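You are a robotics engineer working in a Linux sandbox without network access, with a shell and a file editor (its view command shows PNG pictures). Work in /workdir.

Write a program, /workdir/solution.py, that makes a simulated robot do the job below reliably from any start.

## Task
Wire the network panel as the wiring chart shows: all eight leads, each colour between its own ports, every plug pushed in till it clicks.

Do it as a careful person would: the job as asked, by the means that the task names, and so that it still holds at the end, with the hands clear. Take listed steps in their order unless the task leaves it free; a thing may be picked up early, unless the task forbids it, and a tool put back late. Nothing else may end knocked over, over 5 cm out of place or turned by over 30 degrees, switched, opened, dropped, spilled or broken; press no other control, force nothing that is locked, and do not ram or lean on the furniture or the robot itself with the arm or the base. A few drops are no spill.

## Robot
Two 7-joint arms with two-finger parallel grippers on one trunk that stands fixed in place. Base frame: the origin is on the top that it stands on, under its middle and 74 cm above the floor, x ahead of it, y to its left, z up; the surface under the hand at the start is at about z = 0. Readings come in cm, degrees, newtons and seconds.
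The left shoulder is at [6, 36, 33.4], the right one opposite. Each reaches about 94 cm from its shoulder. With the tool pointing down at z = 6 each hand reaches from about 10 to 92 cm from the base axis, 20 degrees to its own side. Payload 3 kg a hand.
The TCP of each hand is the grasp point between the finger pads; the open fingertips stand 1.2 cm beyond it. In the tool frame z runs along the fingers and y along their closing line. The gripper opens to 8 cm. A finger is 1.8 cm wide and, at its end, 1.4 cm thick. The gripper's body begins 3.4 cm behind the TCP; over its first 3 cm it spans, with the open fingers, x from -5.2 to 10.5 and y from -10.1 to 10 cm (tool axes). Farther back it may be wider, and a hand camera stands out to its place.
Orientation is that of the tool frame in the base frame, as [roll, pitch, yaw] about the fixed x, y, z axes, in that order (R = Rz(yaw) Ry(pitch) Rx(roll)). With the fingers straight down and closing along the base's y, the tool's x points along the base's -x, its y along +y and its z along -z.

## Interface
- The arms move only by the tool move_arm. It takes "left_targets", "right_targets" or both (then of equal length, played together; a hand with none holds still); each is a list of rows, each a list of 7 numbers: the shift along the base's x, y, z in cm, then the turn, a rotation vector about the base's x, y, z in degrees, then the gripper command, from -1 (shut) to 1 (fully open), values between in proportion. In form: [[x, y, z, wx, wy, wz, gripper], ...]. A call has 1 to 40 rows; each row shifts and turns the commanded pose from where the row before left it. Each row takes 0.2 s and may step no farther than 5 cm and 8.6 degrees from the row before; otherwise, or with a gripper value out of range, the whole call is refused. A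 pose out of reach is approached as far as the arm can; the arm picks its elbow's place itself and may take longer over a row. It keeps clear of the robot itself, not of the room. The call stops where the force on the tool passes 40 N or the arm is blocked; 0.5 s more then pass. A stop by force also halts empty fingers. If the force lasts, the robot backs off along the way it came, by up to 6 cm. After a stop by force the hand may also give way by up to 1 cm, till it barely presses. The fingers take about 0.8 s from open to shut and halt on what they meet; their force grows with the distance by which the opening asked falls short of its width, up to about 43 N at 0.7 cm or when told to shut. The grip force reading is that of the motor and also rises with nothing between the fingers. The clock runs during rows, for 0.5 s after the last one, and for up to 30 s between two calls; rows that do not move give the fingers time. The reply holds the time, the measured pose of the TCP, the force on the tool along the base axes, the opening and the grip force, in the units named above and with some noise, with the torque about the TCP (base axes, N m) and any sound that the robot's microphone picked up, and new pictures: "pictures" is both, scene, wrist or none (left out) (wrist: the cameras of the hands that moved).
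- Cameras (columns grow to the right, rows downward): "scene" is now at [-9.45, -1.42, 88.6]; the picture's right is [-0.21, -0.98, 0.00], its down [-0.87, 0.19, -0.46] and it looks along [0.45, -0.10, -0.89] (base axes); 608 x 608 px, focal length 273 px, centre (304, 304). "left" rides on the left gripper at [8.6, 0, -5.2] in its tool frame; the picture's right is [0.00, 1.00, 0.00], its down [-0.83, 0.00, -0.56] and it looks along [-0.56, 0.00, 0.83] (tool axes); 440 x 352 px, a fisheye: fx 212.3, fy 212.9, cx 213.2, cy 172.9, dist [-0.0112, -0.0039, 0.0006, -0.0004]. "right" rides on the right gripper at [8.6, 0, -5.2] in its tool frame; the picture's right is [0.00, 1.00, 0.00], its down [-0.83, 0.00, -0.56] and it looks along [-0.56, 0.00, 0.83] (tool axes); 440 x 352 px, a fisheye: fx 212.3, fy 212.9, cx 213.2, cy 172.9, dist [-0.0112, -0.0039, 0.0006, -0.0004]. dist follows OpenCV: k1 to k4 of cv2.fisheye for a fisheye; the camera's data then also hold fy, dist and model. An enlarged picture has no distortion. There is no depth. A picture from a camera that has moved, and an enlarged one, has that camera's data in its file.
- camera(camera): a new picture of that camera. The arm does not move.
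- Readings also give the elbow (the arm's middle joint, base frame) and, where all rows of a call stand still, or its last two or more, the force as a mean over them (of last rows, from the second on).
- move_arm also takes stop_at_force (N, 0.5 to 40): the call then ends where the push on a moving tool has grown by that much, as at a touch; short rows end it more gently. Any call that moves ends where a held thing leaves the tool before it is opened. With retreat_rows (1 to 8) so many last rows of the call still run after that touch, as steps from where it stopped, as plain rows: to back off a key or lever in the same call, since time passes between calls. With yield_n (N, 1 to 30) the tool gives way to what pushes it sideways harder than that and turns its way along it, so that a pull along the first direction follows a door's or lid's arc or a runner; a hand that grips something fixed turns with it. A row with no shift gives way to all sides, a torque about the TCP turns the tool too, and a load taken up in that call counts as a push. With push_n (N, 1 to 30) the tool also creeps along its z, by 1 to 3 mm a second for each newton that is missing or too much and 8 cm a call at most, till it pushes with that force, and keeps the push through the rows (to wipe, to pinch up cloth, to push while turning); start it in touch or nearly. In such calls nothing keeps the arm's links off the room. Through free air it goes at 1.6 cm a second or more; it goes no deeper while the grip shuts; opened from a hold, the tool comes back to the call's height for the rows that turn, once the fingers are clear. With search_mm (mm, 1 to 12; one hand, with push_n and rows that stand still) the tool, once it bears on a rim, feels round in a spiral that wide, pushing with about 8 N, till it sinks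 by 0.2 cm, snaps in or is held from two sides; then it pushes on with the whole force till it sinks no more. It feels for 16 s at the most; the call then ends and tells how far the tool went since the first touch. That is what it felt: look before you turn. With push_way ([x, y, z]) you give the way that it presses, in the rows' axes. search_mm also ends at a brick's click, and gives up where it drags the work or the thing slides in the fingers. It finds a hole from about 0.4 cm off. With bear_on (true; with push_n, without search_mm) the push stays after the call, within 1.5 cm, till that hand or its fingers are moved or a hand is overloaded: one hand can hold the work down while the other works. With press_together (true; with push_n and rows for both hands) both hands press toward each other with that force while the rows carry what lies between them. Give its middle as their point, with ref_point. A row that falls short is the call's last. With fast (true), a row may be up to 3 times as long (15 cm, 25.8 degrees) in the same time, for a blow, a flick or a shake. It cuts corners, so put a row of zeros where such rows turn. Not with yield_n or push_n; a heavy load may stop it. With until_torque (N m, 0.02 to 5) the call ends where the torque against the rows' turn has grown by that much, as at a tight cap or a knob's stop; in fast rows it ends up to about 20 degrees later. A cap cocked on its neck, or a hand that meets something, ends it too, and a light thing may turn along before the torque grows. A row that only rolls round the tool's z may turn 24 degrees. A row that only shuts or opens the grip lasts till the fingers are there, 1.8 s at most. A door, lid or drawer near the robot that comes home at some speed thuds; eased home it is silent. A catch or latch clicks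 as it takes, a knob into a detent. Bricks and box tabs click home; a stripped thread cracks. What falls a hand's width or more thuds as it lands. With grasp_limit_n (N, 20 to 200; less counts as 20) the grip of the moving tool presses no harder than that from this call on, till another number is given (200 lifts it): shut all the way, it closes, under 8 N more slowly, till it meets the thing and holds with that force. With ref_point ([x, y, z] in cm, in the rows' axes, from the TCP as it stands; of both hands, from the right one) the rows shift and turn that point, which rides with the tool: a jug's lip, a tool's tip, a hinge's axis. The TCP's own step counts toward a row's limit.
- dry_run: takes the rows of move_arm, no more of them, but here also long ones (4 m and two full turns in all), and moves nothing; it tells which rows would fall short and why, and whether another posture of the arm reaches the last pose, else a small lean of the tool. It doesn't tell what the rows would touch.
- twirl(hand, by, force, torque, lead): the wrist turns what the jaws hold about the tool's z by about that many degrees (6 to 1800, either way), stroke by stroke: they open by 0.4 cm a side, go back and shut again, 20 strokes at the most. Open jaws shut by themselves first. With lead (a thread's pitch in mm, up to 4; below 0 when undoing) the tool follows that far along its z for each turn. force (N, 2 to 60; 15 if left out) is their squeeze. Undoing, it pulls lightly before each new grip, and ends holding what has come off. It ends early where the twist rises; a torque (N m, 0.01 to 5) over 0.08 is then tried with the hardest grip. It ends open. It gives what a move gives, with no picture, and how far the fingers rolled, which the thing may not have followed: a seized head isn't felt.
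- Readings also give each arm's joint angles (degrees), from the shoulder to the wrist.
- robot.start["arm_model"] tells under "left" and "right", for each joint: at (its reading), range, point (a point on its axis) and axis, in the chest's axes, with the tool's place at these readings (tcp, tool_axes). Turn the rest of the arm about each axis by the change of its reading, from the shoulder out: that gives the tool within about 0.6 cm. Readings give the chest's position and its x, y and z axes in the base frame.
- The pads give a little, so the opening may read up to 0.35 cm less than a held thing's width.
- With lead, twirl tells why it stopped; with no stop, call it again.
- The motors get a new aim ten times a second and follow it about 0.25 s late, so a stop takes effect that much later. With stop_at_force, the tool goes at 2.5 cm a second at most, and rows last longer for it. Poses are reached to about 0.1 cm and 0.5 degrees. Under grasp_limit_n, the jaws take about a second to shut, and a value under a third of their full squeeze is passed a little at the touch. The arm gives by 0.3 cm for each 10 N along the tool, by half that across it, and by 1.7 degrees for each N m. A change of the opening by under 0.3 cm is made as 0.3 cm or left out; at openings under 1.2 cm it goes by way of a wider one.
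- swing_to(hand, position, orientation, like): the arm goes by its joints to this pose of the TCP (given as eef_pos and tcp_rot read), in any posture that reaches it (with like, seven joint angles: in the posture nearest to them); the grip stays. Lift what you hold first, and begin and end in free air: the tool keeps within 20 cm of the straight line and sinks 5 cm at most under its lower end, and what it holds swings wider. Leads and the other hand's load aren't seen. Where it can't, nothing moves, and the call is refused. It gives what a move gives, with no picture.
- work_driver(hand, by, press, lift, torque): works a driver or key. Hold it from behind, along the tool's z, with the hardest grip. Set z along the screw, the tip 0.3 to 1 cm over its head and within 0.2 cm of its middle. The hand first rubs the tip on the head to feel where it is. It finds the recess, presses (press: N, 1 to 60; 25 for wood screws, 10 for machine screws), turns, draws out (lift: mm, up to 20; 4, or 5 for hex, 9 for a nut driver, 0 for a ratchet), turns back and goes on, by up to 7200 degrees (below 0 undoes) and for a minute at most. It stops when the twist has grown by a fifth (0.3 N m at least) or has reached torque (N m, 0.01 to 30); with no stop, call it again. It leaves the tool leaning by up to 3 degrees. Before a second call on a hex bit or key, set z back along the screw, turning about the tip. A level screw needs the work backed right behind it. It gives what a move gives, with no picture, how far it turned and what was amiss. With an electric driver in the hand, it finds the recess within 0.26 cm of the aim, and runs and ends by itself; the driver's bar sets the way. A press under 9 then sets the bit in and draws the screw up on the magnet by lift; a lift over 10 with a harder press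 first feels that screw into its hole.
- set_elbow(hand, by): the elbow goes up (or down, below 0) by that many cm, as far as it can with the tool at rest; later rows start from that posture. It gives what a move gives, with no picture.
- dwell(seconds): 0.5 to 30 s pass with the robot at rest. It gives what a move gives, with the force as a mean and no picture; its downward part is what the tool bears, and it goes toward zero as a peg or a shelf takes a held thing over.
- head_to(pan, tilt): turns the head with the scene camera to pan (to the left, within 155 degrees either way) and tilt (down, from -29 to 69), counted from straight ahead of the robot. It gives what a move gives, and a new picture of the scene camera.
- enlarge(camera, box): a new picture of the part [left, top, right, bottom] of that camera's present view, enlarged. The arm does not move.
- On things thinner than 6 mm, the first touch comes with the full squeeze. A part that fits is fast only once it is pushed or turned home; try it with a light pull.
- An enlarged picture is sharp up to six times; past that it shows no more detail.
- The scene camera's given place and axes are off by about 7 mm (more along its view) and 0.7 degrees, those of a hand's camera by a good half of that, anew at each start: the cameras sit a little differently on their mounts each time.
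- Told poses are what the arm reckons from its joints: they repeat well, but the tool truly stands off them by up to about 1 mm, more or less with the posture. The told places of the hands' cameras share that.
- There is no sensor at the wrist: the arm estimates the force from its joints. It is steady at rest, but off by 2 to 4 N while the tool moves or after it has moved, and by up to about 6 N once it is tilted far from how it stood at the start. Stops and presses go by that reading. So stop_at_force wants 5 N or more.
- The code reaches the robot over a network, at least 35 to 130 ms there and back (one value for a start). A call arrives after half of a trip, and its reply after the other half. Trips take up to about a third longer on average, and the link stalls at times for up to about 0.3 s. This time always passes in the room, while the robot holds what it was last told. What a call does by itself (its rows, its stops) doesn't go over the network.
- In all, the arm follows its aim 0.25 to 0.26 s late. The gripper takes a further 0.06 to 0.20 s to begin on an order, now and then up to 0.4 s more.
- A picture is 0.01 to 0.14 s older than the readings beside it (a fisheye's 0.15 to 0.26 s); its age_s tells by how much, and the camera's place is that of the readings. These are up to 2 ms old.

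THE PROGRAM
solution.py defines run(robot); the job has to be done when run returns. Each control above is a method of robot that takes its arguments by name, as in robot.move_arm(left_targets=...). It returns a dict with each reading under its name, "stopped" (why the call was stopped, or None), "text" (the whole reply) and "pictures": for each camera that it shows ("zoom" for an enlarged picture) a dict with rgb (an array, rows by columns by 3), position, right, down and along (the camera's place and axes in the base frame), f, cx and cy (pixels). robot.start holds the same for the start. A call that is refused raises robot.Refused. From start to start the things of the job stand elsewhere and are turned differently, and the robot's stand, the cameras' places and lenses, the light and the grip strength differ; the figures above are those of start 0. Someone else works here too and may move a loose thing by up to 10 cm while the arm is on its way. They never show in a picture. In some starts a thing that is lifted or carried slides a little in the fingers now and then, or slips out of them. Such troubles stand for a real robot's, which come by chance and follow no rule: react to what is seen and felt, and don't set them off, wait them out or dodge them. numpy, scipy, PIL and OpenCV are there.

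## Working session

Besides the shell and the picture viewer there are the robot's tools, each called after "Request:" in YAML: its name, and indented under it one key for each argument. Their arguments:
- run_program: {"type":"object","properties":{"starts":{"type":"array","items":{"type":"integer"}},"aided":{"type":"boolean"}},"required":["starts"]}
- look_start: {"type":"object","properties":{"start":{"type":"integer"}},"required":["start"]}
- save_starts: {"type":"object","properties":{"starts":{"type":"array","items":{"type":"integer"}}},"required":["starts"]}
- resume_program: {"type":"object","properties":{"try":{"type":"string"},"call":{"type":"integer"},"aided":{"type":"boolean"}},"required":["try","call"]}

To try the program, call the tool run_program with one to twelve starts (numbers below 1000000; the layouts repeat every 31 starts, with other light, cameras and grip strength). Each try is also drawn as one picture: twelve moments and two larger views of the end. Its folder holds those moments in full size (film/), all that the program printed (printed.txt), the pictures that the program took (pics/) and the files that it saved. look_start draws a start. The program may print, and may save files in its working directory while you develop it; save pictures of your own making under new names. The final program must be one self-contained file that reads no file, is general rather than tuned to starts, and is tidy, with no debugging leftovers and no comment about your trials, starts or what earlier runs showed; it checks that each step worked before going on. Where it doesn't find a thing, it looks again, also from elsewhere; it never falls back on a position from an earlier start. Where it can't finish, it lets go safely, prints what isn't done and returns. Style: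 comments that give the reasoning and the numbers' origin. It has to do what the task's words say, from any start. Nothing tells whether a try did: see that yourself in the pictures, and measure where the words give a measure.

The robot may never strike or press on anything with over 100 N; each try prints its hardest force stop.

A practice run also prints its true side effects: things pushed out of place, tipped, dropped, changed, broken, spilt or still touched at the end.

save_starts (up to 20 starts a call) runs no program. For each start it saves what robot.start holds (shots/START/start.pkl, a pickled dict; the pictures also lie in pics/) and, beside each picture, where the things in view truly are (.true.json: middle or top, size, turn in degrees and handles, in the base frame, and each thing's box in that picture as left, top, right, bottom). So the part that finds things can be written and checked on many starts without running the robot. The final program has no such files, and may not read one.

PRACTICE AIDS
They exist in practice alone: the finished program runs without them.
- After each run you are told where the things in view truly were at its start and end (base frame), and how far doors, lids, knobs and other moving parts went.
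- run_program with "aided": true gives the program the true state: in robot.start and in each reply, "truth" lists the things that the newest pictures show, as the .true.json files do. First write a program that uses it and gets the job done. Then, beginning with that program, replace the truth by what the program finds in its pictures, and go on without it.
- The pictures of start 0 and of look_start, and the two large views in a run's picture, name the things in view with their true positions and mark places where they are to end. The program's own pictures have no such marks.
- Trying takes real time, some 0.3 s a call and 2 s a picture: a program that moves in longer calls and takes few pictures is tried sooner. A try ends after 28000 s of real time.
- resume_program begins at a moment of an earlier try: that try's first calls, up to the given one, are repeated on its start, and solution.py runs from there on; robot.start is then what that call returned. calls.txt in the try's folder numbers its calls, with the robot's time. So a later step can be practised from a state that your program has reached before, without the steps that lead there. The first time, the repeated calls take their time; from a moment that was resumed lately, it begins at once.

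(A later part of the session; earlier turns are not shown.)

```bash
cd /workdir && cat src/a_*.py src/b_*.py src/c_*.py
```

```text
"""Wires the network panel as its chart shows.

The scene camera finds the panel, whose ports then serve to calibrate all three cameras. Each
lead in turn is picked off the table and handed over in the air till either hand holds one of
its plugs by the sides; each plug is pressed into its port till it is heard to click. Every
grip is checked by its width and by a look, and a step that fails is tried anew from whatever
the hands then hold.

Lengths are in cm, angles in degrees. The sizes of panel, plugs, chart and hand are
measured from the cameras' pictures; where things stand is found anew in each run.
"""
import itertools

import cv2
import numpy as np
from scipy.optimize import least_squares
from scipy.spatial.transform import Rotation

HANDS = ("left", "right")
SIDE = {"left": 1, "right": -1}
OTHER = {"left": "right", "right": "left"}
SHOULDER = {"left": np.array([6, 36, 33.4]), "right": np.array([6, -36, 33.4])}
UP = np.array([0.0, 0.0, 1.0])

# The panel, in its own frame: origin at the router's POWER port, u toward the
# rear, v to the left.
TOP = 3.4  # height of the devices' tops, which the ports are flush with
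PORTS = {
    "MODEM LAN": (11.2, 16.5, "lan"), "MODEM POWER": (11.2, 12.7, "power"),
    "SUPPLY A": (11.2, 5.4, "power"), "SUPPLY B": (11.2, 1.8, "power"),
    "SUPPLY C": (11.2, -1.8, "power"), "SUPPLY D": (11.2, -5.4, "power"),
    "DOORBELL POWER": (11.2, -12.7, "power"), "DOORBELL LAN": (11.2, -16.5, "lan"),
    "THERMOSTAT USB": (0, 14.8, "usb"), "ROUTER USB": (0, 6.8, "usb"),
    "ROUTER WAN": (0, 3.4, "lan"), "ROUTER POWER": (0, 0, "power"),
    "ROUTER LAN 1": (0, -3.4, "lan"), "ROUTER LAN 2": (0, -6.8, "lan"),
    "LOCK HUB POWER": (0, -12.9, "power"), "LOCK HUB LAN": (0, -16.7, "lan"),
}
# The devices' tops: u from, u to, v from, v to, brightness (1 is white).
DEVICES = [(6.0, 14.1, 10.3, 18.9, 0.15), (6.0, 14.1, -7.9, 7.9, 0.5), (6.0, 14.1, -18.9, -10.3, 1.0),
           (-5.0, 3.0, 10.7, 18.9, 1.0), (-5.0, 3.0, -8.9, 8.9, 0.15), (-5.0, 3.0, -18.9, -10.7, 0.25)]


# ---------------------------------------------------------------- geometry

def turn(vector):
    """The rotation matrix of a rotation vector in degrees."""
    return cv2.Rodrigues(np.radians(np.asarray(vector, float)))[0]


def turn_between(a, b):
    """The rotation vector in degrees, about the base's axes, that takes frame a to frame b."""
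    return np.degrees(Rotation.from_matrix(b @ a.T).as_rotvec())


def about_z(degrees):
    return turn([0, 0, degrees])


def unit(v):
    return v / np.linalg.norm(v)


def wrap(degrees, period=360):
    return (degrees + period / 2) % period - period / 2


def heading_of(v):
    return np.degrees(np.arctan2(v[1], v[0]))


def tool_frame(heading, lean=0.0):
    """Fingers down, the camera on the side of `heading`, the wrist leaning that way by `lean`."""
    return about_z(heading) @ turn([0, lean, 0]) @ np.diag([1.0, -1.0, -1.0])


def camera_side(pose):
    """The level direction in which a hand's camera stands out."""
    return unit(np.cross(UP, pose.R[:, 1]))


def bearing(hand, point):
    """The heading from a hand's shoulder to a point."""
    return heading_of(point - SHOULDER[hand])


def wrist_turn(hand, pose):
    """How far a hand's camera is turned outward from its arm; the last joint allows -29 to 299 degrees."""
    return wrap(SIDE[hand] * (heading_of(camera_side(pose)) - bearing(hand, pose.p)) - 135) + 135


class Pose:
    """A rigid frame: origin p, axes in the columns of R."""

    def __init__(self, p, R):
        self.p, self.R = np.array(p, float), np.array(R, float)

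    def __matmul__(self, other):
        return Pose(self.p + self.R @ other.p, self.R @ other.R)

    def inverse(self):
        return Pose(-self.R.T @ self.p, self.R.T)

    def outward(self, points):
        return np.asarray(points, float) @ self.R.T + self.p

    def inward(self, points):
        return (np.asarray(points, float) - self.p) @ self.R

    def shifted(self, by):
        return Pose(self.p + by, self.R)

    def nudged(self, x):
        """Shifted by x[:3] and turned by x[3:] (degrees), both in its own axes."""
        return self @ Pose(x[:3], turn(x[3:6]))


class View:
    """An undistorted picture and the camera that took it."""

    def __init__(self, picture, gains=1.0):
        self.rgb = np.uint8(np.minimum(picture["rgb"] * gains + 0.5, 255))
        self.f, self.centre = picture["f"], np.array([picture["cx"], picture["cy"]], float)
        self.camera = self.told = camera_of(picture)

    def project(self, points):
        q = self.camera.inward(points)
        return self.centre + self.f * q[..., :2] / np.maximum(q[..., 2:], 1e-3)

    def ray(self, pixel):
        return unit(self.camera.R @ np.append((pixel - self.centre) / self.f, 1.0))

    def holds(self, pixels, margin=0):
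        return ((pixels >= margin) & (pixels <= np.array(self.rgb.shape[1::-1]) - 1 - margin)).all(-1)

    def sample(self, image, points):
        uv = self.project(points).astype(np.float32)
        return cv2.remap(image, uv[..., 0], uv[..., 1], cv2.INTER_LINEAR, borderMode=cv2.BORDER_CONSTANT)


def camera_of(picture):
    axes = np.column_stack([picture["right"], picture["down"], picture["along"]])
    return Pose(picture["position"], Rotation.from_matrix(axes).as_matrix())


def level_grid(frame, u_range, v_range, per_cm):
    """Points on a frame's u-v plane, laid out as the pixels of a picture (rows: u, columns: v)."""
    u, v = (np.arange(round(a * per_cm), round(b * per_cm) + 1) / per_cm for a, b in (u_range, v_range))
    u, v = np.meshgrid(u, v, indexing="ij")
    return frame.outward(np.dstack([u, v, 0 * u]))


# ---------------------------------------------------------------- the robot

def eased(rows):
    """The rows with each shift spread over a second: a hanging lead's period, so that it is not set swinging."""
    out = np.pad(np.array(rows), ((2, 2), (0, 0)))
    out[:, :3] = np.column_stack([np.convolve(shifts, np.ones(5) / 5) for shifts in np.array(rows).T[:3]])
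    out[:, 6] = rows[0][6]
    return out.tolist()


class Rig:
    """The robot, with absolute poses and calibrated hand cameras."""

    def __init__(self, robot):
        self.robot, self.reply = robot, robot.start
        pictures = robot.start["pictures"]
        self.lens = {name: pictures[name] for name in HANDS + ("scene",)}
        self.mount = {h: self.pose(h).inverse() @ camera_of(pictures[h]) for h in HANDS}
        self.camera_error = {name: np.zeros(6) for name in self.lens}
        self.gains = {name: np.ones(3) for name in self.lens}  # of red, green and blue, to undo the colour cast
        self.opening = {h: 8 for h in HANDS}  # as last commanded
        self.aim = {h: self.pose(h) for h in HANDS}  # likewise: rows count from there, not from the reading
        self.sounds = []

    def pose(self, hand):
        angles = self.reply[hand + "_tcp_rot"]
        return Pose(self.reply[hand + "_eef_pos"], Rotation.from_euler("xyz", angles, degrees=True).as_matrix())

    def width(self, hand):
        return self.reply[hand + "_opening"]

    def call(self, control, **arguments):
        reply = getattr(self.robot, control)(**arguments)
        self.reply = {**self.reply, **reply}
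        self.sounds += [line for line in reply["text"].splitlines() if line.startswith("heard")]
        return reply

    def rows(self, paths, step=4.5, turn_step=8.0):
        """Rows of move_arm that lead the hands through their lists of poses, in step with each other."""
        rows = {h: [] for h in paths}
        at = dict(self.aim)
        for k in range(max(map(len, paths.values()))):
            goals = [path[min(k, len(path) - 1)] for path in paths.values()]
            legs = {h: np.append(g.p - at[h].p, turn_between(at[h].R, g.R)) for h, g in zip(paths, goals)}
            count = 1 + int(max(max(np.linalg.norm(d[:3]) / step, np.linalg.norm(d[3:]) / turn_step)
                                for d in legs.values()))
            for h, goal in zip(paths, goals):
                rows[h] += [[*map(float, legs[h] / count), self.opening[h] / 4 - 1]] * count
                at[h] = goal
        return rows

    def still(self, hand, count):
        return [[0.0] * 6 + [self.opening[hand] / 4 - 1]] * count

    def move(self, paths, step=4.5, gently=False, **options):
        """Plays the paths; tells whether the hands arrived."""
        rows = {h: (eased(r) if gently else r) + self.still(h, 1) for h, r in self.rows(paths, step).items()}
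        for first in range(0, len(next(iter(rows.values()))), 40):
            reply = self.call("move_arm", **{h + "_targets": r[first:first + 40] for h, r in rows.items()}, **options)
            if reply["stopped"] or "out of reach" in reply["text"]:
                self.aim.update({h: self.pose(h) for h in paths})
                return False
        for hand, (*_, goal) in paths.items():
            # A press or a stop leaves the commanded pose up to 1 cm off the measured one, which shows
            # in the next move's miss. A small miss is mostly friction, and is only partly believed.
            now, share = self.pose(hand), 0.3 if self.is_at(hand, goal, 0.25, 1.2) else 1
            self.aim[hand] = Pose(goal.p + share * (now.p - goal.p), turn(share * turn_between(goal.R, now.R)) @ goal.R)
        return all(self.is_at(h, path[-1], 1.6, 6) for h, path in paths.items())

    def is_at(self, hand, goal, cm=1.2, degrees=4):
        now = self.pose(hand)
        return np.linalg.norm(now.p - goal.p) < cm and np.linalg.norm(turn_between(now.R, goal.R)) < degrees

    def reaches(self, paths):
        rows = self.rows(paths, step=400, turn_step=179)
        return "short" not in self.call("dry_run", **{h + "_targets": r for h, r in rows.items()})["text"]

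    def is_contorted(self, hand):
        """The arm picks its own posture, and with use winds up its shoulder or flips its wrist."""
        _, _, shoulder, _, forearm, wrist, _ = self.reply[hand + "_joint angles"]
        return abs(shoulder) > 50 or abs(forearm) > 90 or wrist < 10

    def is_flipped(self, hand):
        """A wrist that is bent over backward soon meets its stops, and no swing rights it while the hand holds a thing."""
        _, _, _, _, forearm, wrist, _ = self.reply[hand + "_joint angles"]
        return abs(forearm) > 110 and wrist < 0

    def raise_elbow(self, hand):
        """An elbow that has sunk to one side would wind up the shoulder as the arm stretches."""
        if 25 < abs(self.reply[hand + "_joint angles"][2]) < 100:
            self.call("set_elbow", hand=hand, by=25)

    def swing(self, hand, pose):
        """Goes by the joints to a pose, in the plain posture: the elbow up, between shoulder and hand."""
        like = [-SIDE[hand] * bearing(hand, pose.p), 0, 0, 120, 0, 60, np.clip(wrist_turn(hand, pose) - 180, -205, 115)]
        angles = Rotation.from_matrix(pose.R).as_euler("xyz", degrees=True)
        try:
            self.call("swing_to", hand=hand, position=pose.p.tolist(), orientation=angles.tolist(), like=[*map(float, like)])
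        except self.robot.Refused:
            return
        self.aim[hand] = self.pose(hand)

    def grip(self, hand, opening):
        self.opening[hand] = min(opening, 8)
        self.call("move_arm", **{hand + "_targets": self.still(hand, 3)})
        return self.width(hand)

    def press(self, hand, way, force, rows, **options):
        self.call("move_arm", **{hand + "_targets": self.still(hand, rows)},
                  push_n=force, push_way=[float(c) for c in way], **options)
        self.aim[hand] = self.pose(hand)

    def look(self, name, point, radius):
        """An enlarged picture of the ball of that radius around a point."""
        lens = self.lens[name]
        camera = camera_of(lens) if name == "scene" else self.pose(name) @ self.mount[name]
        q = camera.nudged(self.camera_error[name]).inward(point)
        if name == "scene":
            offset, half = q[:2] / q[2], radius / q[2]
        else:  # a fisheye's picture is proportional to the angle off its axis
            off_axis = max(np.hypot(q[0], q[1]), 1e-6)
            offset = q[:2] / off_axis * np.arctan2(off_axis, q[2])
            half = np.arctan(radius / np.linalg.norm(q))
        size = np.array(lens["rgb"].shape[1::-1])
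        half = min(half * lens["f"], size.min() / 2)
        middle = np.clip([lens["cx"], lens["cy"]] + offset * lens["f"], half, size - half)
        box = [int(round(c)) for c in (*(middle - half), *(middle + half))]
        view = View(self.call("enlarge", camera=name, box=box)["pictures"]["zoom"], self.gains[name])
        view.camera = view.told.nudged(self.camera_error[name])
        return view

    def heard(self, sound):
        """How often the microphone has picked up that sound."""
        return sum(line.count(sound) for line in self.sounds)

    def aimed_at(self, hand, point, distance, R):
        """The hand's pose, turned as R, that has the point on its camera's axis."""
        return Pose(point - R @ self.mount[hand].outward([0, 0, distance]), R)


# ---------------------------------------------------------------- finding the panel

PORT_PX = 25  # pixels to the cm at which ports are matched


def find_panel(view):
    """The panel's frame, good to about a centimetre, by the pattern of its light and dark devices."""
    per_cm, middle = 3, np.array([4.5, 0, 0])
    grid = level_grid(Pose([0, 0, TOP], np.eye(3)), (0, 75), (-60, 60), per_cm)
    rgb = view.sample(view.rgb, grid).astype(np.float32)
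    # Two channels: log brightness, and redness, which sets the wooden table apart.
    seen = np.dstack([np.log(rgb.mean(2) + 20), 5 * (rgb[..., 0] - rgb[..., 2]) / (rgb.sum(2) + 30)])
    best_score, best = 0.5, None
    for yaw in range(-30, 31):
        u, v, _ = level_grid(Pose(middle, about_z(-yaw)), (-16, 16), (-24, 24), per_cm).transpose(2, 0, 1)
        pattern = np.full(u.shape + (2,), (np.log(112), 1.0), np.float32)
        for u0, u1, v0, v1, brightness in [(-6.5, 14.3, -19.4, 19.4, 0.65)] + DEVICES:
            pattern[(u > u0) & (u < u1) & (v > v0) & (v < v1)] = (np.log(230 * brightness + 20), 0)
        _, score, _, (column, row) = cv2.minMaxLoc(cv2.matchTemplate(seen, pattern, cv2.TM_CCOEFF_NORMED))
        if score > best_score:
            centre = grid[row + 16 * per_cm, column + 24 * per_cm]
            best_score, best = score, Pose(centre - about_z(yaw) @ middle, about_z(yaw))
    return best


def colour_gains(views, panel):
    """Gains for red, green and blue that make the supply's top, which is grey, look grey."""
    grid = level_grid(panel, (7, 13), (-7, 7), 3)
    pixels = np.vstack([view.sample(view.rgb, grid)[view.holds(view.project(grid), 2)] for view in views])
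    if len(pixels) == 0:
        return np.ones(3)
    shares = np.median((pixels + 1.0) / (pixels + 1.0).mean(1, keepdims=True), axis=0)
    return 1 / shares


def port_frame(panel, name):
    return panel @ Pose([*PORTS[name][:2], 0], np.eye(3))
< truncated lines 329-435 >
# ---------------------------------------------------------------- seeing plugs

# A plug's frame: origin in the middle of the body's front face, z toward the tip,
# y between the faces that are gripped. Sizes: the body's (x, y), then the metal tip's (x, y, length).
BODY_LENGTH, BOOT_LENGTH = 2.6, 0.9
PLUGS = {"lan": ((1.3, 1.5), (0.8, 1.17, 1.3)),
         "lan across": ((1.5, 1.3), (1.17, 0.8, 1.3)),  # the same plug, held by its broad faces
         "usb": ((1.0, 1.6), (0.45, 1.2, 0.9)),
         "power": ((1.2, 1.2), (0.55, 0.55, 0.95))}
KIND = {"white": "usb", "yellow": "lan", "green": "lan", "blue": "lan", "black": "power"}


def plug_parts(kind):
    """The corners of three convex solids: body, boot and tip."""
    def ring(x, y, z, radius):  # a rectangle with rounded corners; a circle where they meet
        a = np.radians(np.arange(7.5, 360, 15))
        c, s = np.cos(a), np.sin(a)
        return np.column_stack([np.sign(c) * (x / 2 - radius) + radius * c,
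                                np.sign(s) * (y / 2 - radius) + radius * s, 0 * a + z])

    def section(x, y, z, inset, radius):
        x, y = x - 2 * inset, y - 2 * inset
        return ring(x, y, z, x / 2 if kind == "power" else max(radius - inset, 0.005))
    (x, y), (tip_x, tip_y, tip_z) = PLUGS[kind]
    fillet = [(0, 0.1), (0.03, 0.03), (0.1, 0)]
    body = [section(x, y, z, inset, 0.1) for d, inset in fillet for z in (-d, d - BODY_LENGTH)]
    boot = [ring(0.75, 0.75, -BODY_LENGTH, 0.375), ring(0.5, 0.5, -BODY_LENGTH - BOOT_LENGTH, 0.25)]
    tip = [section(tip_x, tip_y, z, inset, 0) for z, inset in ((0, 0), (tip_z - 0.2, 0), (tip_z, 0.08))]
    return [np.vstack(part) for part in (body, boot, tip)]


PARTS = {kind: plug_parts(kind) for kind in PLUGS}


def ramp(value, zero_at, one_at):
    return np.clip((value - zero_at) / (one_at - zero_at), 0, 1)


def likeness(rgb, colour):
    """From 0 to 1, how much each pixel looks like a lead of that colour rather than the wooden table."""
    r, g, b = cv2.GaussianBlur(rgb.astype(np.float32), (0, 0), 0.8).transpose(2, 0, 1)
    total = r + g + b + 25
    level = total / np.percentile(total, 65)  # the cameras set their exposure anew for each picture
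    if colour == "yellow":
        return ramp((np.minimum(r, g) - b) / total, 0.16, 0.26)
    if colour == "green":
        return ramp((g - np.maximum(r, b)) / total, 0.03, 0.18)
    if colour == "blue":
        return ramp((b - np.maximum(r, (r + g) / 2)) / total, 0.07, 0.23)  # in bright light it clips to cyan
    if colour == "white":
        return ramp((np.maximum(r, g) - b) / total, 0.17, 0.08) * ramp((b - r) / total, 0.2, 0.1) * ramp(level, 0.6, 0.9)
    # Black plastic shines, so it is told by its lack of colour: wood stays red in the shade.
    redness = (r - b) / (total + 30)
    wood = np.clip(np.percentile(redness, 65), 0.17, 0.3)
    return ramp(redness / wood, 0.65, 0.35) * ramp(level, 1.0, 0.7) * ramp((np.maximum(g, b) - r) / total, 0.15, 0.08)


def hull_of(view, points):
    """The points' outline in a view: their indices in order, and their pixels."""
    pixels = view.project(points).astype(np.float32)
    order = cv2.convexHull(pixels, returnPoints=False).ravel()
    return order, pixels[order]


def is_inside(polygon, pixels, margin):
    """Which pixels lie in a convex outline (as from hull_of), or within `margin` of it."""
    along = np.roll(polygon, -1, 0) - polygon
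    outward = np.column_stack([along[:, 1], -along[:, 0]]) / (np.linalg.norm(along, axis=1)[:, None] + 1e-9)
    return (((pixels[:, None] - polygon) * outward).sum(2) < margin).all(1)


def outline(view, kind, plug):
    """Points on a plug's silhouette (in its frame), their outward normals in the view, and which are the tip's."""
    hulls = [hull_of(view, plug.outward(part)) for part in PARTS[kind]]
    per_cm = view.f / np.linalg.norm(plug.p - view.camera.p)
    points, normals, on_tip = [], [], []
    for index, (part, (order, polygon)) in enumerate(zip(PARTS[kind], hulls)):
        along = np.roll(polygon, -1, 0) - polygon
        lengths = np.linalg.norm(along, axis=1) + 1e-9
        ends = np.cumsum(lengths)
        at = np.arange(0, ends[-1], 0.1 * per_cm)
        edge = np.searchsorted(ends, at)
        share = (1 - (ends[edge] - at) / lengths[edge])[:, None]
        corners = part[order]
        p = corners[edge] * (1 - share) + np.roll(corners, -1, 0)[edge] * share
        # Body and boot have one colour, and the body hides the tip's root.
        keep = ~is_inside(hulls[1 if index == 0 else 0][1], view.project(plug.outward(p)), 0.08 * per_cm)
        if index == 1:
            keep &= p[:, 2] > 0.05 - BODY_LENGTH - BOOT_LENGTH  # the cord goes on from there
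        points.append(p[keep])
        normals.append((np.column_stack([along[:, 1], -along[:, 0]]) / lengths[:, None])[edge][keep])
        on_tip.append(np.full(keep.sum(), index == 2))
    return np.vstack(points), np.vstack(normals), np.concatenate(on_tip)


class Sight:
    """A view, prepared for fitting a plug of one colour."""

    def __init__(self, view, colour, kind):
        self.view, self.kind = view, kind
        # The square root evens out the contrast between dark and bright parts.
        self.tone = np.sqrt(cv2.GaussianBlur(view.rgb.astype(np.float32), (0, 0), 0.85) / 255)
        self.slopes = [cv2.Sobel(self.tone, cv2.CV_32F, *order) / 8 for order in ((1, 0), (0, 1))]
        self.like = likeness(view.rgb, colour)
        if colour == "black":  # from the side it mirrors the brown table; the dark devices behind it are bluish
            grey, (r, g, b) = self.tone.mean(2), (self.tone ** 2 * 255).transpose(2, 0, 1)
            self.like = ramp(grey / np.percentile(grey, 65), 0.8, 0.5) * ramp((b - r) / (r + g + b + 25), 0.12, 0.04)

    def edginess(self, points, normals):
        """From 0 to 1, how far an edge runs across these normals at each row of points; a faint one counts almost in full."""
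        across = np.linalg.norm(sum(self.view.sample(slope, points) * normals[:, k, None] for k, slope in enumerate(self.slopes)), axis=2)
        return (across / (across + 0.015)).mean(1)

    def edges(self, plug, reach):
        """Seeks the plug's edge across its predicted outline, up to `reach` either way.

        Returns the outline's points and normals, the pixels found, their weights, the pixels per cm and which are the tip's."""
        points, normals, on_tip = outline(self.view, self.kind, plug)
        pixels = self.view.project(plug.outward(points))
        per_cm = self.view.f / np.linalg.norm(plug.p - self.view.camera.p)
        stride = max(reach * per_cm / 10, 0.35)
        steps = np.arange(-16, 17) * stride
        uv = (pixels[:, None] + normals[:, None] * steps[:, None]).astype(np.float32)
        like, tone = (cv2.remap(image, uv[..., 0], uv[..., 1], cv2.INTER_LINEAR, borderMode=cv2.BORDER_REPLICATE)
                      for image in (self.like, self.tone))

        def drop(profile, width):  # the mean of `width` samples inside less that of as many outside
            return sum(profile[:, 5 - k:28 - k] - profile[:, 5 + k:28 + k] for k in range(1, width + 1)) / width
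        contrast = np.linalg.norm(drop(tone, 2), axis=2)
        # An edge counts in full where the plug's colour ends at it. The metal tip mirrors
        # its surroundings, so its edges are taken by contrast alone, and only from close by.
        leaving = np.clip(drop(like, 5), 0, 1)
        trust = np.where(on_tip[:, None], 0.3 * (reach < 0.1), leaving + 0.15 * (reach < 0.1))
        strength = contrast * trust * np.exp(-0.5 * (np.arange(-11, 12) / 10) ** 2)
        best, row = strength[:, 1:-1].argmax(1) + 1, np.arange(len(points))
        a, b, c = (contrast[row, best + k] for k in (-1, 0, 1))
        shift = (best - 11 + np.clip(0.5 * (a - c) / np.minimum(a - 2 * b + c, -1e-6), -1, 1)) * stride
        weights = np.minimum(strength[row, best] / 0.06, 1) * self.view.holds(pixels, 3)
        return points, normals, pixels + normals * shift[:, None], weights, per_cm, on_tip


def fit_plug(sights, guess):
    """Moves a plug's frame till its outline lies on the edges in all views.

    Returns the frame, the share of the outline of body and boot that lies on an edge, how well
    the tip's outline does, and how far the plug seems to have moved between the views."""
    # The unknowns, with how far each may be off: three shifts and three turns in the plug's
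    # axes, how much blur has thinned it, and for each view a shift across the line of sight.
    spread = np.array([1, 1, 1, 15, 15, 30, 0.03] + [0.1] * 2 * len(sights))
    x = np.zeros(len(spread))

    def placed(x):
        return [guess.nudged(x).shifted(sight.view.camera.R[:, :2] @ shift) for sight, shift in zip(sights, x[7:].reshape(-1, 2))]

    def misses(x):
        return np.concatenate([((sight.view.project(plug.outward(points)) - pixels) * normals).sum(1) / per_cm - x[6]
                               for sight, plug, (points, normals, pixels, _, per_cm, _) in zip(sights, placed(x), found)])
    for reach in (0.4, 0.25, 0.15, 0.08, 0.05):
        found = [sight.edges(plug, reach) for sight, plug in zip(sights, placed(x))]
        weights, scale = np.concatenate([f[3] for f in found]), reach / 3
        for _ in range(3):  # Gauss-Newton steps that give less weight to stray edges
            miss = misses(x)
            slopes = np.column_stack([(misses(x + d) - miss) / 0.01 for d in 0.01 * np.eye(len(x))])
            w = weights / (1 + (miss / scale) ** 2) / (3 * scale) ** 2
            x = x - np.linalg.solve(slopes.T * w @ slopes + np.diag(spread ** -2), slopes.T @ (w * miss) + x / spread ** 2)
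    body = (weights * np.exp(-(misses(x) / 0.035) ** 2))[~np.concatenate([f[5] for f in found])].mean()
    tips = [sight.edginess(plug.outward(points[None, on_tip]), normals[on_tip])
            for sight, plug, (points, normals, *_, on_tip) in zip(sights, placed(x), found) if on_tip.any()]
    return guess.nudged(x), float(body), float(np.mean(tips or 0)), float(abs(x[7:]).max())


def fit_held(sight, guess):
    """A plug's frame in the fingers, where colour is no help, and how well its outline then lies on edges.

    The pads leave it free only to slide and tilt in their own plane. The camera looks along
    that plane, so one of the shifts shows only in the plug's size and the tilt hardly at all."""
    points, normals, _ = outline(sight.view, sight.kind, guess)
    points = points * (0.98 if sight.kind == "power" else 0.99)  # the rounded edges mirror what lies behind them

    def best_of(middle, half_sizes, pitches):
        axes = [m + np.arange(-h, h + 1e-6, pitch) for m, h, pitch in zip(middle, half_sizes, pitches)]
        shifts = np.stack(np.meshgrid(*axes), -1).reshape(-1, 3)
        scores = sight.edginess(guess.outward(points + shifts[:, None]), normals)
        return shifts[scores.argmax()], float(scores.max())
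    shift, _ = best_of((-0.2, 0, 0), (0.9, 0.15, 1.2), (0.1, 0.03, 0.04))
    shift, quality = best_of(shift, (0.12, 0.02, 0.04), (0.02, 0.01, 0.01))
    return guess.nudged([*shift, 0, 0, 0]), quality


def locate_plugs(sights, middle):
    """The three likeliest frames, but for their twist, of a plug that hangs within 7 cm of `middle`."""
    axes = [np.arange(low, high + 0.01, 0.25) for low, high in ((-7, 7), (-7, 7), (-4, 6))]
    offsets = np.stack(np.meshgrid(*axes, indexing="ij"), -1).reshape(len(axes[0]), -1, 3)
    # A cord with a kink can hold its plug almost level, but mostly it hangs plumb.
    tilts = [(tilt, a) for tilt, pitch in ((0, 360), (18, 60), (36, 30), (56, 30), (76, 30)) for a in range(0, 360, pitch)]
    plugs = [Pose(middle, about_z(a) @ turn([tilt, 0, 0]) @ about_z(-a) @ tool_frame(0)).nudged([0, 0, BODY_LENGTH / 2, 0, 0, 0])
             for tilt, a in tilts]
    totals, per_cm, half = 0, 12, 36  # the pictures are shrunk to 12 pixels a cm
    for sight in sights:
        view = sight.view
        scale = per_cm * np.linalg.norm(middle - view.camera.p) / view.f
        like = cv2.resize(sight.like, None, fx=scale, fy=scale, interpolation=cv2.INTER_AREA)
        pixels = np.float32((view.project(middle + offsets) + 0.5) * scale - 0.5)
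        scores = []
        for plug in plugs:  # all kinds are about as thick as the round one
            outlines = [(hull_of(view, plug.outward(part))[1] - view.project(middle)) * scale for part in PARTS["power"][:2]]
            body, boot = (cv2.fillConvexPoly(np.zeros((2 * half + 1,) * 2, np.float32), np.int32(o + half + 0.5), 1)
                          for o in outlines)
            inside = np.maximum(body, boot)
            around = (cv2.dilate(body, np.ones((15, 15))) - cv2.dilate(body, np.ones((5, 5)))) * (1 - inside)
            match = cv2.filter2D(like, -1, inside / inside.sum() - around / around.sum(), borderType=cv2.BORDER_CONSTANT)
            scores.append(cv2.remap(np.maximum(match, 0), pixels[..., 0], pixels[..., 1], cv2.INTER_LINEAR))
        totals = totals + np.array(scores) / len(sights)
    totals = totals * (1 - np.array(tilts)[:, :1, None] / 600) * np.exp(-((offsets[..., :2] / 11) ** 2).sum(2))
    best, found = totals.max(0), []
    while len(found) < 3 and best.max() > 0.2:  # a plug scores 0.3 to 0.9
        i, j = np.unravel_index(best.argmax(), best.shape)
        found.append(plugs[totals[:, i, j].argmax()].shifted(offsets[i, j]))
        best[np.linalg.norm(offsets - offsets[i, j], axis=2) < 1.5] = 0
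    return found


def trace_cord(sights, plug):
    """Points along the first 9 cm of the cord, from a plug's boot on: the smooth course that most views show."""
    ridges = []
    for sight in sights:  # what has the lead's colour and is too thin to be anything else
        per_cm = sight.view.f / np.linalg.norm(plug.p - sight.view.camera.p)
        disc = cv2.getStructuringElement(cv2.MORPH_ELLIPSE, (int(0.55 * per_cm) * 2 + 1,) * 2)
        thin = sight.like - 0.7 * cv2.morphologyEx(sight.like, cv2.MORPH_OPEN, disc)
        ridges.append(cv2.GaussianBlur(thin, (0, 0), 0.12 * per_cm))
    bends = np.array([(a, b, 0) for a in range(-24, 25, 6) for b in range(-24, 25, 6)])  # degrees in a step of 0.6 cm
    turns = np.array([turn(bend) for bend in bends])
    boot = plug.nudged([0, 0, -BODY_LENGTH - BOOT_LENGTH, 0, 0, 0])
    courses, axes, totals = boot.p[None, None], boot.R[None], np.zeros(1)
    for _ in range(15):  # each of the best courses so far is tried with each bend; it should lead upward
        turned = axes[:, None] @ turns
        ends = courses[:, -1:] - 0.6 * turned[..., 2]
        seen = np.mean([np.sqrt(sight.view.sample(ridge, ends) + 0.05) for sight, ridge in zip(sights, ridges)], axis=0)
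        scores = totals[:, None] + seen - 2e-4 * (bends ** 2).sum(1) - 0.4 * turned[..., 2, 2]
        best = np.unravel_index(np.argsort(-scores.ravel())[:300], scores.shape)
        courses, axes, totals = np.hstack([courses[best[0]], ends[best][:, None]]), turned[best], scores[best]
    return courses[0, 1:]
```

```bash
cd /workdir && cat src/d_table.py && sed -n 1,330p src/e_job.py
```

```text
# ---------------------------------------------------------------- seeing what lies on the table

CORD = 0.45  # a cord's thickness
CHART_HALF_WIDTH, CHART_HEIGHT, CHART_SLOPE = 21.4, 26.5, 60


class Probe:
    """Takes means of a level picture over boxes, each given in cm from every one of the chosen pixels."""

    def __init__(self, image, chosen, per_cm):
        self.image, self.pixels, self.per_cm = image, np.argwhere(chosen)[:30000], per_cm

    def mean(self, heading, along, across):
        counts = [int(np.clip(abs(b - a) / 0.2, 2, 16)) for a, b in (along, across)]
        u, v = np.meshgrid(*(a + (b - a) * (np.arange(n) + 0.5) / n for (a, b), n in zip((along, across), counts)))
        offsets = np.column_stack([u.ravel(), v.ravel()]) @ about_z(heading)[:2, :2].T * self.per_cm
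        rows, columns = (np.float32(self.pixels[:, k, None]) + np.float32(offsets[:, k]) for k in (0, 1))
        return cv2.remap(self.image, columns, rows, cv2.INTER_LINEAR, borderMode=cv2.BORDER_REPLICATE).mean(1)

    def sides(self, heading, along, inner, outer):
        """The means over a box to the left and its twin to the right."""
        return np.array([self.mean(heading, along, (side * inner, side * outer)) for side in (1, -1)])


def find_chart(view, panel):
    """The frame of the chart's foot, by the lower edge and corners of the pale sheet behind the panel; or None."""
    per_cm, half = 4, CHART_HALF_WIDTH
    grid = level_grid(Pose(panel.p * [1, 1, 0], panel.R), (16.5, 45), (-45, 45), per_cm)
    pale = np.log(view.sample(view.rgb, grid)[..., 2].astype(np.float32) + 20)  # paper has over twice the wood's blue
    probe = Probe(pale, np.roll(pale, -2, 0) - np.roll(pale, 2, 0) > 0.2, per_cm)
    best_score, best = 0.4, None
    for yaw in range(-15, 16) if len(probe.pixels) else ():
        edge = probe.sides(yaw, (0, 0.6), 0, half) - probe.sides(yaw, (-0.6, 0), 0, half)
        corners = probe.sides(yaw, (0, 2), half - 1, half) - probe.sides(yaw, (0, 2), half, half + 1)
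        scores = (edge + 0.6 * corners).mean(0)
        if scores.max() > best_score:
            best_score, best = scores.max(), Pose(grid[tuple(probe.pixels[scores.argmax()])], panel.R @ about_z(yaw))
    # A wooden lip hides the foot, which lies 1 cm before the edge that shows.
    return best and best.nudged([-1.0, 0, 0, 0, 0, 0])


def lying_scores(probe, kind, heading):
    """About 1 on a plug lying with its tip toward `heading`; with no kind, on a stretch of cord that runs that way."""
    if kind is None:  # the fingers need the room on both sides
        halves = [probe.mean(heading, part, (-0.15, 0.15)) for part in ((-1.2, 0), (0, 1.2))]
        return np.min(halves, axis=0) - probe.sides(heading, (-1.2, 1.2), 0.5, 2.2).sum(0)
    half, front = PLUGS[kind][0][1] / 2, BODY_LENGTH / 2
    # A cord, however it lies, leaves one of the body's four quarters empty. Boot and cord tell the rear from the tip.
    body = np.min([probe.sides(heading, part, 0.15, half - 0.05) for part in ((-front, 0), (0, front))], axis=(0, 1))
    beside = probe.sides(heading, (-front - 1.2, front), half + 0.2, half + 0.7).mean(0)
    rear = probe.mean(heading, (-3.2, -front), (-CORD / 2, CORD / 2)) - probe.mean(heading, (front + 0.8, 3.6), (-0.4, 0.4))
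    return 0.8 * (body - 1.3 * beside) + 0.2 * rear


def lying_spots(view, colour, kind, grid, allowed):
    """Where on a level grid a plug (or, with no kind, a cord) of that colour lies, best first.

    Each spot is (score, crowding, pose): the second tells how much of the room for the fingers
    on either side is taken by leads, and the pose has its x along the plug toward the tip."""
    per_cm = round(1 / np.linalg.norm(grid[1, 0] - grid[0, 0]))
    like = view.sample(likeness(view.rgb, colour), grid)
    narrow, wide = (cv2.blur(like, (round(cm * per_cm),) * 2) for cm in (0.9 if kind else 0.3, 5))
    chosen = allowed & (narrow > (0.65 if kind else 0.45)) & (wide < 0.55)
    if not chosen.any():
        return []
    probe = Probe(like, chosen, per_cm)
    clutter = Probe(view.sample(np.max([likeness(view.rgb, other) for other in KIND], axis=0), grid), chosen, per_cm)
    headings = np.arange(-180, 180, 6) if kind else np.arange(-90, 90, 6)
    scores = np.array([lying_scores(probe, kind, heading) for heading in headings])
    best, points, spots = scores.max(0), grid[tuple(probe.pixels.T)], []
    while len(spots) < 24 and best.max() > 0.3:
        i = best.argmax()
        heading = headings[scores[:, i].argmax()]
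        crowded = clutter.sides(heading, (-1.3, 1.3), 1.0, 2.4)[:, i].sum()
        spots.append((float(best[i]), float(crowded), Pose(points[i], about_z(heading))))
        best[np.linalg.norm(points - points[i], axis=1) < 2.4] = 0
    return spots


# ---------------------------------------------------------------- the hand's shape, and how it holds a plug

# Points on the hand behind its fingers, in the tool frame: the body's edges, the camera, the block opposite, the wrist.
HAND_POINTS = np.array(
    [(sign * x, y, z) for x, z in ((1.3, -3.4), (2, -4.5), (2.9, -10.5)) for sign in (1, -1) for y in range(-10, 11)]
    + [(x, y, z) for x, z in ((9.15, -4.85), (7.3, -6.1), (10.8, -6.8), (-5.2, -4.4)) for y in (-1.2, 0, 1.2)]
    + [about_z(a) @ [5, 0, z] for z in (-12, -19, -26) for a in range(0, 360, 45)])
# What a held plug's cord has to pass, as boxes (middle, half sizes): that block, the palm, the body.
HAND_BOXES = np.array([[(-3.6, 0, -6.3), (1.6, 1.6, 1.9)], [(0, 0, -4), (1.4, 10, 0.6)], [(0, 0, -8), (2.3, 10, 3.5)]])
# The hand as balls (middle, radius), to keep it off the other one: body, wrist, block and camera, fingers.
HAND_BALLS = np.array([(0, y, -7, 3.6) for y in np.arange(-7.5, 8, 2.5)] + [(0, 0, z, 4.6) for z in range(-12, -28, -3)]
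                      + [(x, 0, -6.5, 2) for x in (-3.5, 5, 9)] + [(0, y, -1, 2) for y in (-3, 0, 3)])

# A plug's frame in the tool frame. At 33 degrees to the fingers the cord misses the palm and the
# camera stays 1 cm above the panel; 2.05 cm behind the front face the fingertips stay 0.5 cm above it.
GRIP_ANGLE = 33
GRIP = Pose(np.zeros(3), turn([0, GRIP_ANGLE, 0])) @ Pose([-0.25, 0, 2.05], np.eye(3))


def backed(pose, distance):
    return pose.shifted(-distance * pose.R[:, 2])


def raised(pose, height):
    return pose.shifted(max(height - pose.p[2], 0) * UP)


def leaning(pose, lean):
    return Pose(pose.p, tool_frame(heading_of(camera_side(pose)), lean))


def halfway(hand, a, b):
    """A pose between two others that leads the wrist round the way its last joint allows."""
    middle = (a.p + b.p) / 2
    return Pose(middle, tool_frame(bearing(hand, middle) + SIDE[hand] * (wrist_turn(hand, a) + wrist_turn(hand, b)) / 2))


def elbow_room(hand, tool):
    """How far the wrist stands out from the shoulder, seen from above. Under 29 cm the elbow cannot fold enough."""
    return np.linalg.norm((backed(tool, 20.7).p - SHOULDER[hand])[:2])


def with_elbow_room(hand, tool):
    """The pose itself or, close to the shoulder, one with the wrist pitched away from there."""
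    poses = [Pose(tool.p + [pitch / 12, 0, 0], turn([0, pitch, 0]) @ tool.R) for pitch in range(0, 41, 10)]
    return next((pose for pose in poses if elbow_room(hand, pose) > 34), poses[-1])


def gap_between(tool, other):
    a, b = (pose.outward(HAND_BALLS[:, :3]) for pose in (tool, other))
    return (np.linalg.norm(a[:, None] - b, axis=2) - HAND_BALLS[:, 3] - HAND_BALLS[:, 3, None]).min()


def gripped_width(kind):
    return PLUGS[kind][0][1] - 0.08  # the pads give a little


def gape(kind, skew):
    """The opening for a plug (with no kind, a cord) that lies on the table: narrow, since other leads lie close by."""
    return (gripped_width(kind) + 1.2 if kind else 1.8) + 0.04 * abs(skew)


def is_cord(width):
    return 0.15 < width < 0.65


def crowding(tool, cord):
    """How far the hand would push a cord aside to have 0.2 cm of room."""
    beyond = abs(tool.inward(cord)[:, None] - HAND_BOXES[:, 0]) - HAND_BOXES[:, 1]
    gaps = np.linalg.norm(np.maximum(beyond, 0), axis=2) + np.minimum(beyond.max(2), 0)
    return max(CORD / 2 + 0.2 - gaps.min(), 0)


class Hold:
    """What a hand holds: a plug of some kind, or with none just any part of the lead."""

    def __init__(self, kind, width, grip=None, level=GRIP_ANGLE - 90, fit_to_plug=False):
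        self.kind, self.width, self.fit_to_plug = kind, width, fit_to_plug
        self.grip = grip  # the plug's frame in the tool frame; None for one that was picked off the table
        self.level = level  # the hand's lean at which the plug lies level


def closing_lines(hand, kind, plug):
    """The lines along which the fingers can close on a hanging plug, each with the kind of hold that results."""
    lines = [unit(np.cross(plug.R[:, 2], about_z(SIDE[hand] * heading)[:, 0])) for heading in (90, 108, 126)]
    if kind == "power":
        return [(kind, line) for line in lines]
    axes = {"usb": plug.R[:, 1]} if kind == "usb" else {"lan": plug.R[:, 1], "lan across": plug.R[:, 0]}
    return [(held, axis if axis @ lines[1] > 0 else -axis) for held, axis in axes.items()]


def plan_grips(hand, kind, seen, cord, holder):
    """Ways to grip a hanging plug, best first: how awkward each is (up to about 1: not at all), the hand's path and its hold.

    The block behind the fingers would push the cord, and with it the plug, ahead of it. Rolled by some 16
    degrees and coming in to one side, it passes beside the cord; the pads then right the plug.
    A hold at another angle or across is no use for plugging in, but lets the lead hang anew."""
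    z, plans = seen.R[:, 2], []
    pivot = Pose([0, 0, -1.75], np.eye(3))  # the pads' middle; the plug gives way to them by a millimetre or two
    for (held, y), flatter in itertools.product(closing_lines(hand, kind, seen), (0, 15, 30)):
        plug, outward = Pose(seen.p, np.column_stack([np.cross(y, z), y, z])), unit(np.cross(UP, y))
        hold = Hold(held, gripped_width(held), Pose(np.zeros(3), turn([0, flatter, 0])) @ GRIP,
                    GRIP_ANGLE + flatter - 90, fit_to_plug=held == kind and not flatter)
        rolled = []
        for roll in range(-20, 21, 4) if hold.fit_to_plug else (-16, 0, 16):
            tool = plug @ pivot.nudged([-0.1, 0, 0.15, roll, 0, 0]) @ pivot.inverse() @ hold.grip.inverse()
            # Turned, leaning or rolled much farther than this, the arm meets the other one, the chart or the table.
            excess = [abs(wrap(SIDE[hand] * heading_of(outward) - 108)) - 32,
                      abs(np.degrees(np.arcsin(-tool.R[:, 2] @ outward)) - 42) - 22,
                      abs(np.degrees(np.arcsin(tool.R[2, 1]))) - 25, 8 * (4 - gap_between(tool, holder))]
            cost = (np.maximum(excess, 0) ** 2).sum() / 12 ** 2 + (roll / 23) ** 4 + 2 * crowding(tool, cord) ** 2
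            cost += 0.25 * abs(outward[0]) + 4 * (not hold.fit_to_plug) + flatter / 30
            for entry in (-2.2, 0, 2.2):
                aside = tool.shifted(entry * y)
                ahead = max(crowding(aside.shifted(short * outward), cord) for short in (0, 1.5, 3))
                rolled.append((cost + 2 * ahead + 0.02 * abs(entry), [aside.shifted(6 * outward), aside, tool], hold))
        plans.append(min(rolled, key=lambda plan: plan[0]))
    return sorted(plans, key=lambda plan: plan[0])


# ---------------------------------------------------------------- the job

# The chart, in the order of work. At a front port the hand's camera comes down on
# the rear port behind it, so each front port is filled before the one behind.
CHART = [("white", "THERMOSTAT USB", "ROUTER USB"), ("green", "ROUTER LAN 2", "LOCK HUB LAN"),
         ("yellow", "MODEM LAN", "ROUTER WAN"), ("blue", "ROUTER LAN 1", "DOORBELL LAN"),
         ("black", "SUPPLY B", "ROUTER POWER"), ("black", "SUPPLY C", "LOCK HUB POWER"),
         ("black", "SUPPLY A", "MODEM POWER"), ("black", "SUPPLY D", "DOORBELL POWER")]

PARK = {h: Pose([46, 52 * SIDE[h], 32], tool_frame(90 * SIDE[h])) for h in HANDS}  # out of the scene camera's way
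TRAVEL = CHART_HEIGHT + 3.5  # above this height the fingers clear the chart
OVER_CORDS = 10  # a tip that high over the panel clears the arches of the leads that are plugged in
CARRY = 42  # and so does a lead that hangs from this height
# The height at which a plug hangs for each hand to take it. The stage lies
# close before the left shoulder: that arm has room well below it or well above it.
HANG = {"left": 6, "right": 16}
# From where each hand looks at that plug: its swing round the stage and its lean.
STATIONS = {"left": ((10, 20), (-40, 20), (-30, 42)), "right": ((-40, 22), (40, 22), (25, 42))}
MOST_TROUBLES, MOST_ROUNDS = 10, 3  # for each lead
MOST_SECONDS = 5000  # six times what the job takes


class Trouble(Exception):
    """A step did not work; what to do next follows from what the hands still hold."""


class Wiring:
    """Wires one lead after the other.

    A plug lying on the table can only be gripped from above, which is of no use for plugging
    it in. So one hand lifts the lead, the other takes the plug that then hangs down, and the
    first lets go and takes its own plug as that hangs in turn. Each then plugs in its end."""

    def __init__(self, robot):
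        self.rig = Rig(robot)
        self.random = np.random.default_rng(0)  # so that no attempt merely repeats one that failed
        self.panel = {}  # the panel's frame as each hand measures it
        self.holds, self.seated, self.pops = {}, set(), 0
        self.shunned = []  # where plugs lie from which their lead hung badly
        self.reach_on = dict.fromkeys(HANDS, 0.0)  # how much farther than seen each hand has to go for a hanging plug

    def go(self, paths, step=4.5, gently=False):
        if not self.rig.move(paths, step, gently):
            raise Trouble(self.rig.reply["stopped"] or "a hand fell short of its aim")

    def park(self, hands):
        """Backs empty hands off whatever they were at and takes them out of the way."""
        rig, paths = self.rig, {}
        for hand in hands:
            if not rig.is_at(hand, PARK[hand]):
                clear = backed(rig.pose(hand), 9 if rig.pose(hand).p[2] < TRAVEL else 0)
                if min(gap_between(pose, rig.pose(OTHER[hand])) for pose in (clear, raised(clear, TRAVEL))) < 0.5:
                    clear = rig.pose(hand).shifted([0, 14 * SIDE[hand], 1.5])  # out from under the other hand
                above = raised(clear, TRAVEL).shifted([0, 7 * SIDE[hand] * (OTHER[hand] in self.holds), 0])
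                paths[hand] = [clear, above, halfway(hand, above, PARK[hand]), PARK[hand]]
        if paths and not rig.move(paths):
            for hand in paths:  # a swing has to begin in free air
                rig.move({hand: [raised(rig.pose(hand), TRAVEL)]})
        for hand in hands:
            if rig.is_contorted(hand) or not rig.is_at(hand, PARK[hand]):
                rig.swing(hand, PARK[hand])

    # ------------------------------------------------------------ getting to know the place

    def survey(self):
        """Finds panel and chart, and calibrates the three cameras on the panel's ports."""
        rig = self.rig
        self.park(HANDS)
        for _ in range(3):
            rough = find_panel(rig.look("scene", [35, 0, 0], 55))
            if rough is None:
                continue
            close = self.look_at_panel(rough)
            _, seen, agreeing = adjust([close], rough)
            if agreeing >= 8 and all(self.calibrate(hand, seen) for hand in HANDS):
                break
        else:
            raise Trouble("the panel was not found")
        panel = self.panel["left"]
        rig.gains["scene"] = rig.gains["scene"] * colour_gains([close], seen)
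        error = close.told.inverse() @ panel @ seen.inverse() @ close.camera
        rig.camera_error["scene"] = np.append(error.p, turn_between(np.eye(3), error.R))
        self.table, self.bare = panel.p[2] - TOP, (self.look_at_panel(panel), panel)
        self.panel_offsets = {hand: panel.inverse() @ self.panel[hand] for hand in HANDS}
        self.chart = self.look_for_chart()
        if self.chart is None:
            raise Trouble("the chart was not found")

    def calibrate(self, hand, rough):
        rig, s, views = self.rig, SIDE[hand], []
        # Headings and leans far apart tell the camera's error from the panel's place.
        for heading, lean, u, v, distance in [(150, -15, 8, 0, 25), (90, -5, 6, 8, 22), (0, 15, 6, 9, 21),
                                              (0, -22, 6, 0, 26), (0, 15, 6, -9, 21)]:
            point = rough.outward([u, s * v, 0])
            rig.move({hand: [rig.aimed_at(hand, point, distance, rough.R @ tool_frame(s * heading, lean))]})
            views.append(rig.look(hand, point, 13))
        self.park([hand])
        error, panel, agreeing = adjust(views, rough)
        if agreeing < 25:  # the five views show about 55
            return False
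        rig.camera_error[hand], self.panel[hand] = error, panel
        rig.gains[hand] = rig.gains[hand] * colour_gains(views, panel)
        return True

    def look_at_panel(self, panel):
        return self.rig.look("scene", panel.outward([5, 0, 0]), 25)

    def look_for_chart(self):
        return find_chart(self.rig.look("scene", self.panel["left"].outward([22, 0, -TOP]), 38), self.panel["left"])

    def follow_panel(self):
        """Keeps track of the panel, which lies loose; returns the view that shows it, or None."""
        view = self.look_at_panel(self.panel["left"])
        now = refind_panel(view, self.panel["left"], *self.bare)
        rough = None if now else find_panel(self.rig.look("scene", [35, 0, 0], 55))
        if rough:
            rough.p[2] = self.table + TOP
            view = self.look_at_panel(rough)
            now = refind_panel(view, rough, *self.bare)
        if now:
            self.panel = {hand: now @ self.panel_offsets[hand] for hand in HANDS}
            return view
        return None

    def inspect(self):
        """Checks that no plug has been pulled out again, which the microphone hears as a pop."""
        self.park(HANDS)
        view, popped = self.follow_panel(), self.rig.heard("pop") > self.pops
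        self.chart, self.pops = self.look_for_chart() or self.chart, self.rig.heard("pop")
        for name in sorted(self.seated) if view else ():
            if emptiness(view, self.panel["left"], *self.bare, name) > (0.55 if popped else 0.85):
                print(f"the plug has come out of {name}")
                self.seated.remove(name)

    def ground(self, points, margin):
        """The height of the table, panel, plugged-in plugs, chart or wall under these points, or within `margin` of them."""
        u, v, _ = np.moveaxis(self.panel["left"].inward(points), -1, 0)
        height = np.where((abs(u - 4.5) < 10 + margin) & (abs(v) < 19 + margin), TOP, 0)
        for name in self.seated:
            near = np.hypot(u - PORTS[name][0], v - PORTS[name][1]) < 0.75 + margin
            height = np.where(near, TOP + BODY_LENGTH + BOOT_LENGTH, height)
        behind, across, _ = np.moveaxis(self.chart.inward(points), -1, 0)
        sheet = np.minimum((behind + margin) * np.tan(np.radians(CHART_SLOPE)), CHART_HEIGHT)
        height = np.maximum(height, np.where(abs(across) < CHART_HALF_WIDTH + margin, sheet, 0))
        # The table reaches 70 cm ahead and 21 cm beyond the chart's foot at least; then a wall may rise.
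        return np.where(points[..., 0] + margin > max(70, self.chart.p[0] + 21), 100, height)

    def is_clear(self, tool, margin):
        points = tool.outward(HAND_POINTS)
        return (points[:, 2] > self.ground(points, margin) + 0.3).all()

    def has_room_on_table(self, tool, opening, margin):
        """Whether the hand is clear there, and both its fingers come down on the table."""
        tips = tool.outward([(x, side * (opening / 2 + y), 1.2) for x in (-0.9, 0.9) for y in (0, 1.4) for side in (1, -1)])
        return self.is_clear(tool, margin) and not self.ground(tips, margin / 2).any()

    # ------------------------------------------------------------ picking a lead off the table

    def spots(self, view, kind, middle, half, per_cm):
        """Plugs of the lead's colour (with no kind: stretches of its cord) on the free table around a point."""
        frame = Pose([*middle[:2], self.table + (0.6 if kind else 0.25)], np.eye(3))
        grid = level_grid(frame, (-half - 3, half + 3), (-half - 3, half + 3), per_cm)
        # A place counts where neither it nor the line of sight to it meets the panel or the chart.
        toward = (view.camera.p - grid) / (view.camera.p[2] - grid[..., 2:])
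        free = np.all([self.ground(grid + height * toward, 0.5) <= height for height in (0, 2.5, 6, 12, 24)], axis=0)
        inner = (abs(grid - frame.p).max(2) < half) & (abs(grid[..., 1] - self.bare[1].p[1]) < 58)  # the table is 130 wide
        return lying_spots(view, self.colour, kind, grid, free & inner & view.holds(view.project(grid), 25))

    def from_above(self, spot, kind, lean, skew):
        """The hand's pose that grips at a spot. Beside a plug the fingertips stay over any cord that lies there."""
        a = np.radians(abs(lean))
        gap = (0.25 if lean else 0.45) if kind else 0.2
        height = self.table + gap + 1.2 * np.cos(a) + 0.9 * np.sin(a)
        return Pose([*spot.p[:2], height], tool_frame(heading_of(spot.R[:, 0]) + skew, lean))

    def approach(self, hand, tool):
        above = raised(leaning(tool, 0), TRAVEL)
        return [halfway(hand, self.rig.aim[hand], above), above, raised(tool, 10)]

    def way_to(self, spot, kind, skews):
        """A hand that can grip at this spot, with its lean and its skew to the lead; or None.

        Upright, a hand reaches neither near its shoulder nor near the chart. Skewed, it keeps
        off the headings that its last joint can't take, and the pads then turn the plug."""
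        if any(np.linalg.norm(spot.p[:2] - place) < 1.5 for place in self.failed):
            return None
        hands = sorted(HANDS, key=lambda h: -SIDE[h] * (spot.p[1] - self.panel[h].p[1]))
        for hand, skew, lean in itertools.product(hands, skews, (0, -25, 25)):
            tool = self.from_above(spot, kind, lean, skew)
            if (-15 < wrist_turn(hand, tool) < 285 and elbow_room(hand, tool) > 32
                    and self.has_room_on_table(tool, gape(kind, skew), 1.0) and self.rig.reaches({hand: self.approach(hand, tool) + [tool]})):
                return hand, lean, skew
        return None

    def grip_lying(self, spot, kind, hand, lean, skew):
        """Looks again from close by, where a lead that was moved meanwhile is missed, and grips."""
        rig = self.rig
        self.failed.append(spot.p[:2])  # until it has worked
        rig.opening[hand] = gape(kind, skew)
        self.go({hand: self.approach(hand, self.from_above(spot, kind, lean, skew))})
        view, period = rig.look(hand, spot.p, 7), 360 if kind else 180

        def turned(other):
            return wrap(heading_of(other.R[:, 0]) - heading_of(spot.R[:, 0]), period)
        found = [(score - 0.05 * np.linalg.norm(other.p - spot.p), other)
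                 for score, _, other in self.spots(view, kind, spot.p, 3.5, 10) if score > 0.5 and abs(turned(other)) < 50]
        if not found:
            raise Trouble("it does not lie where it seemed to")
```

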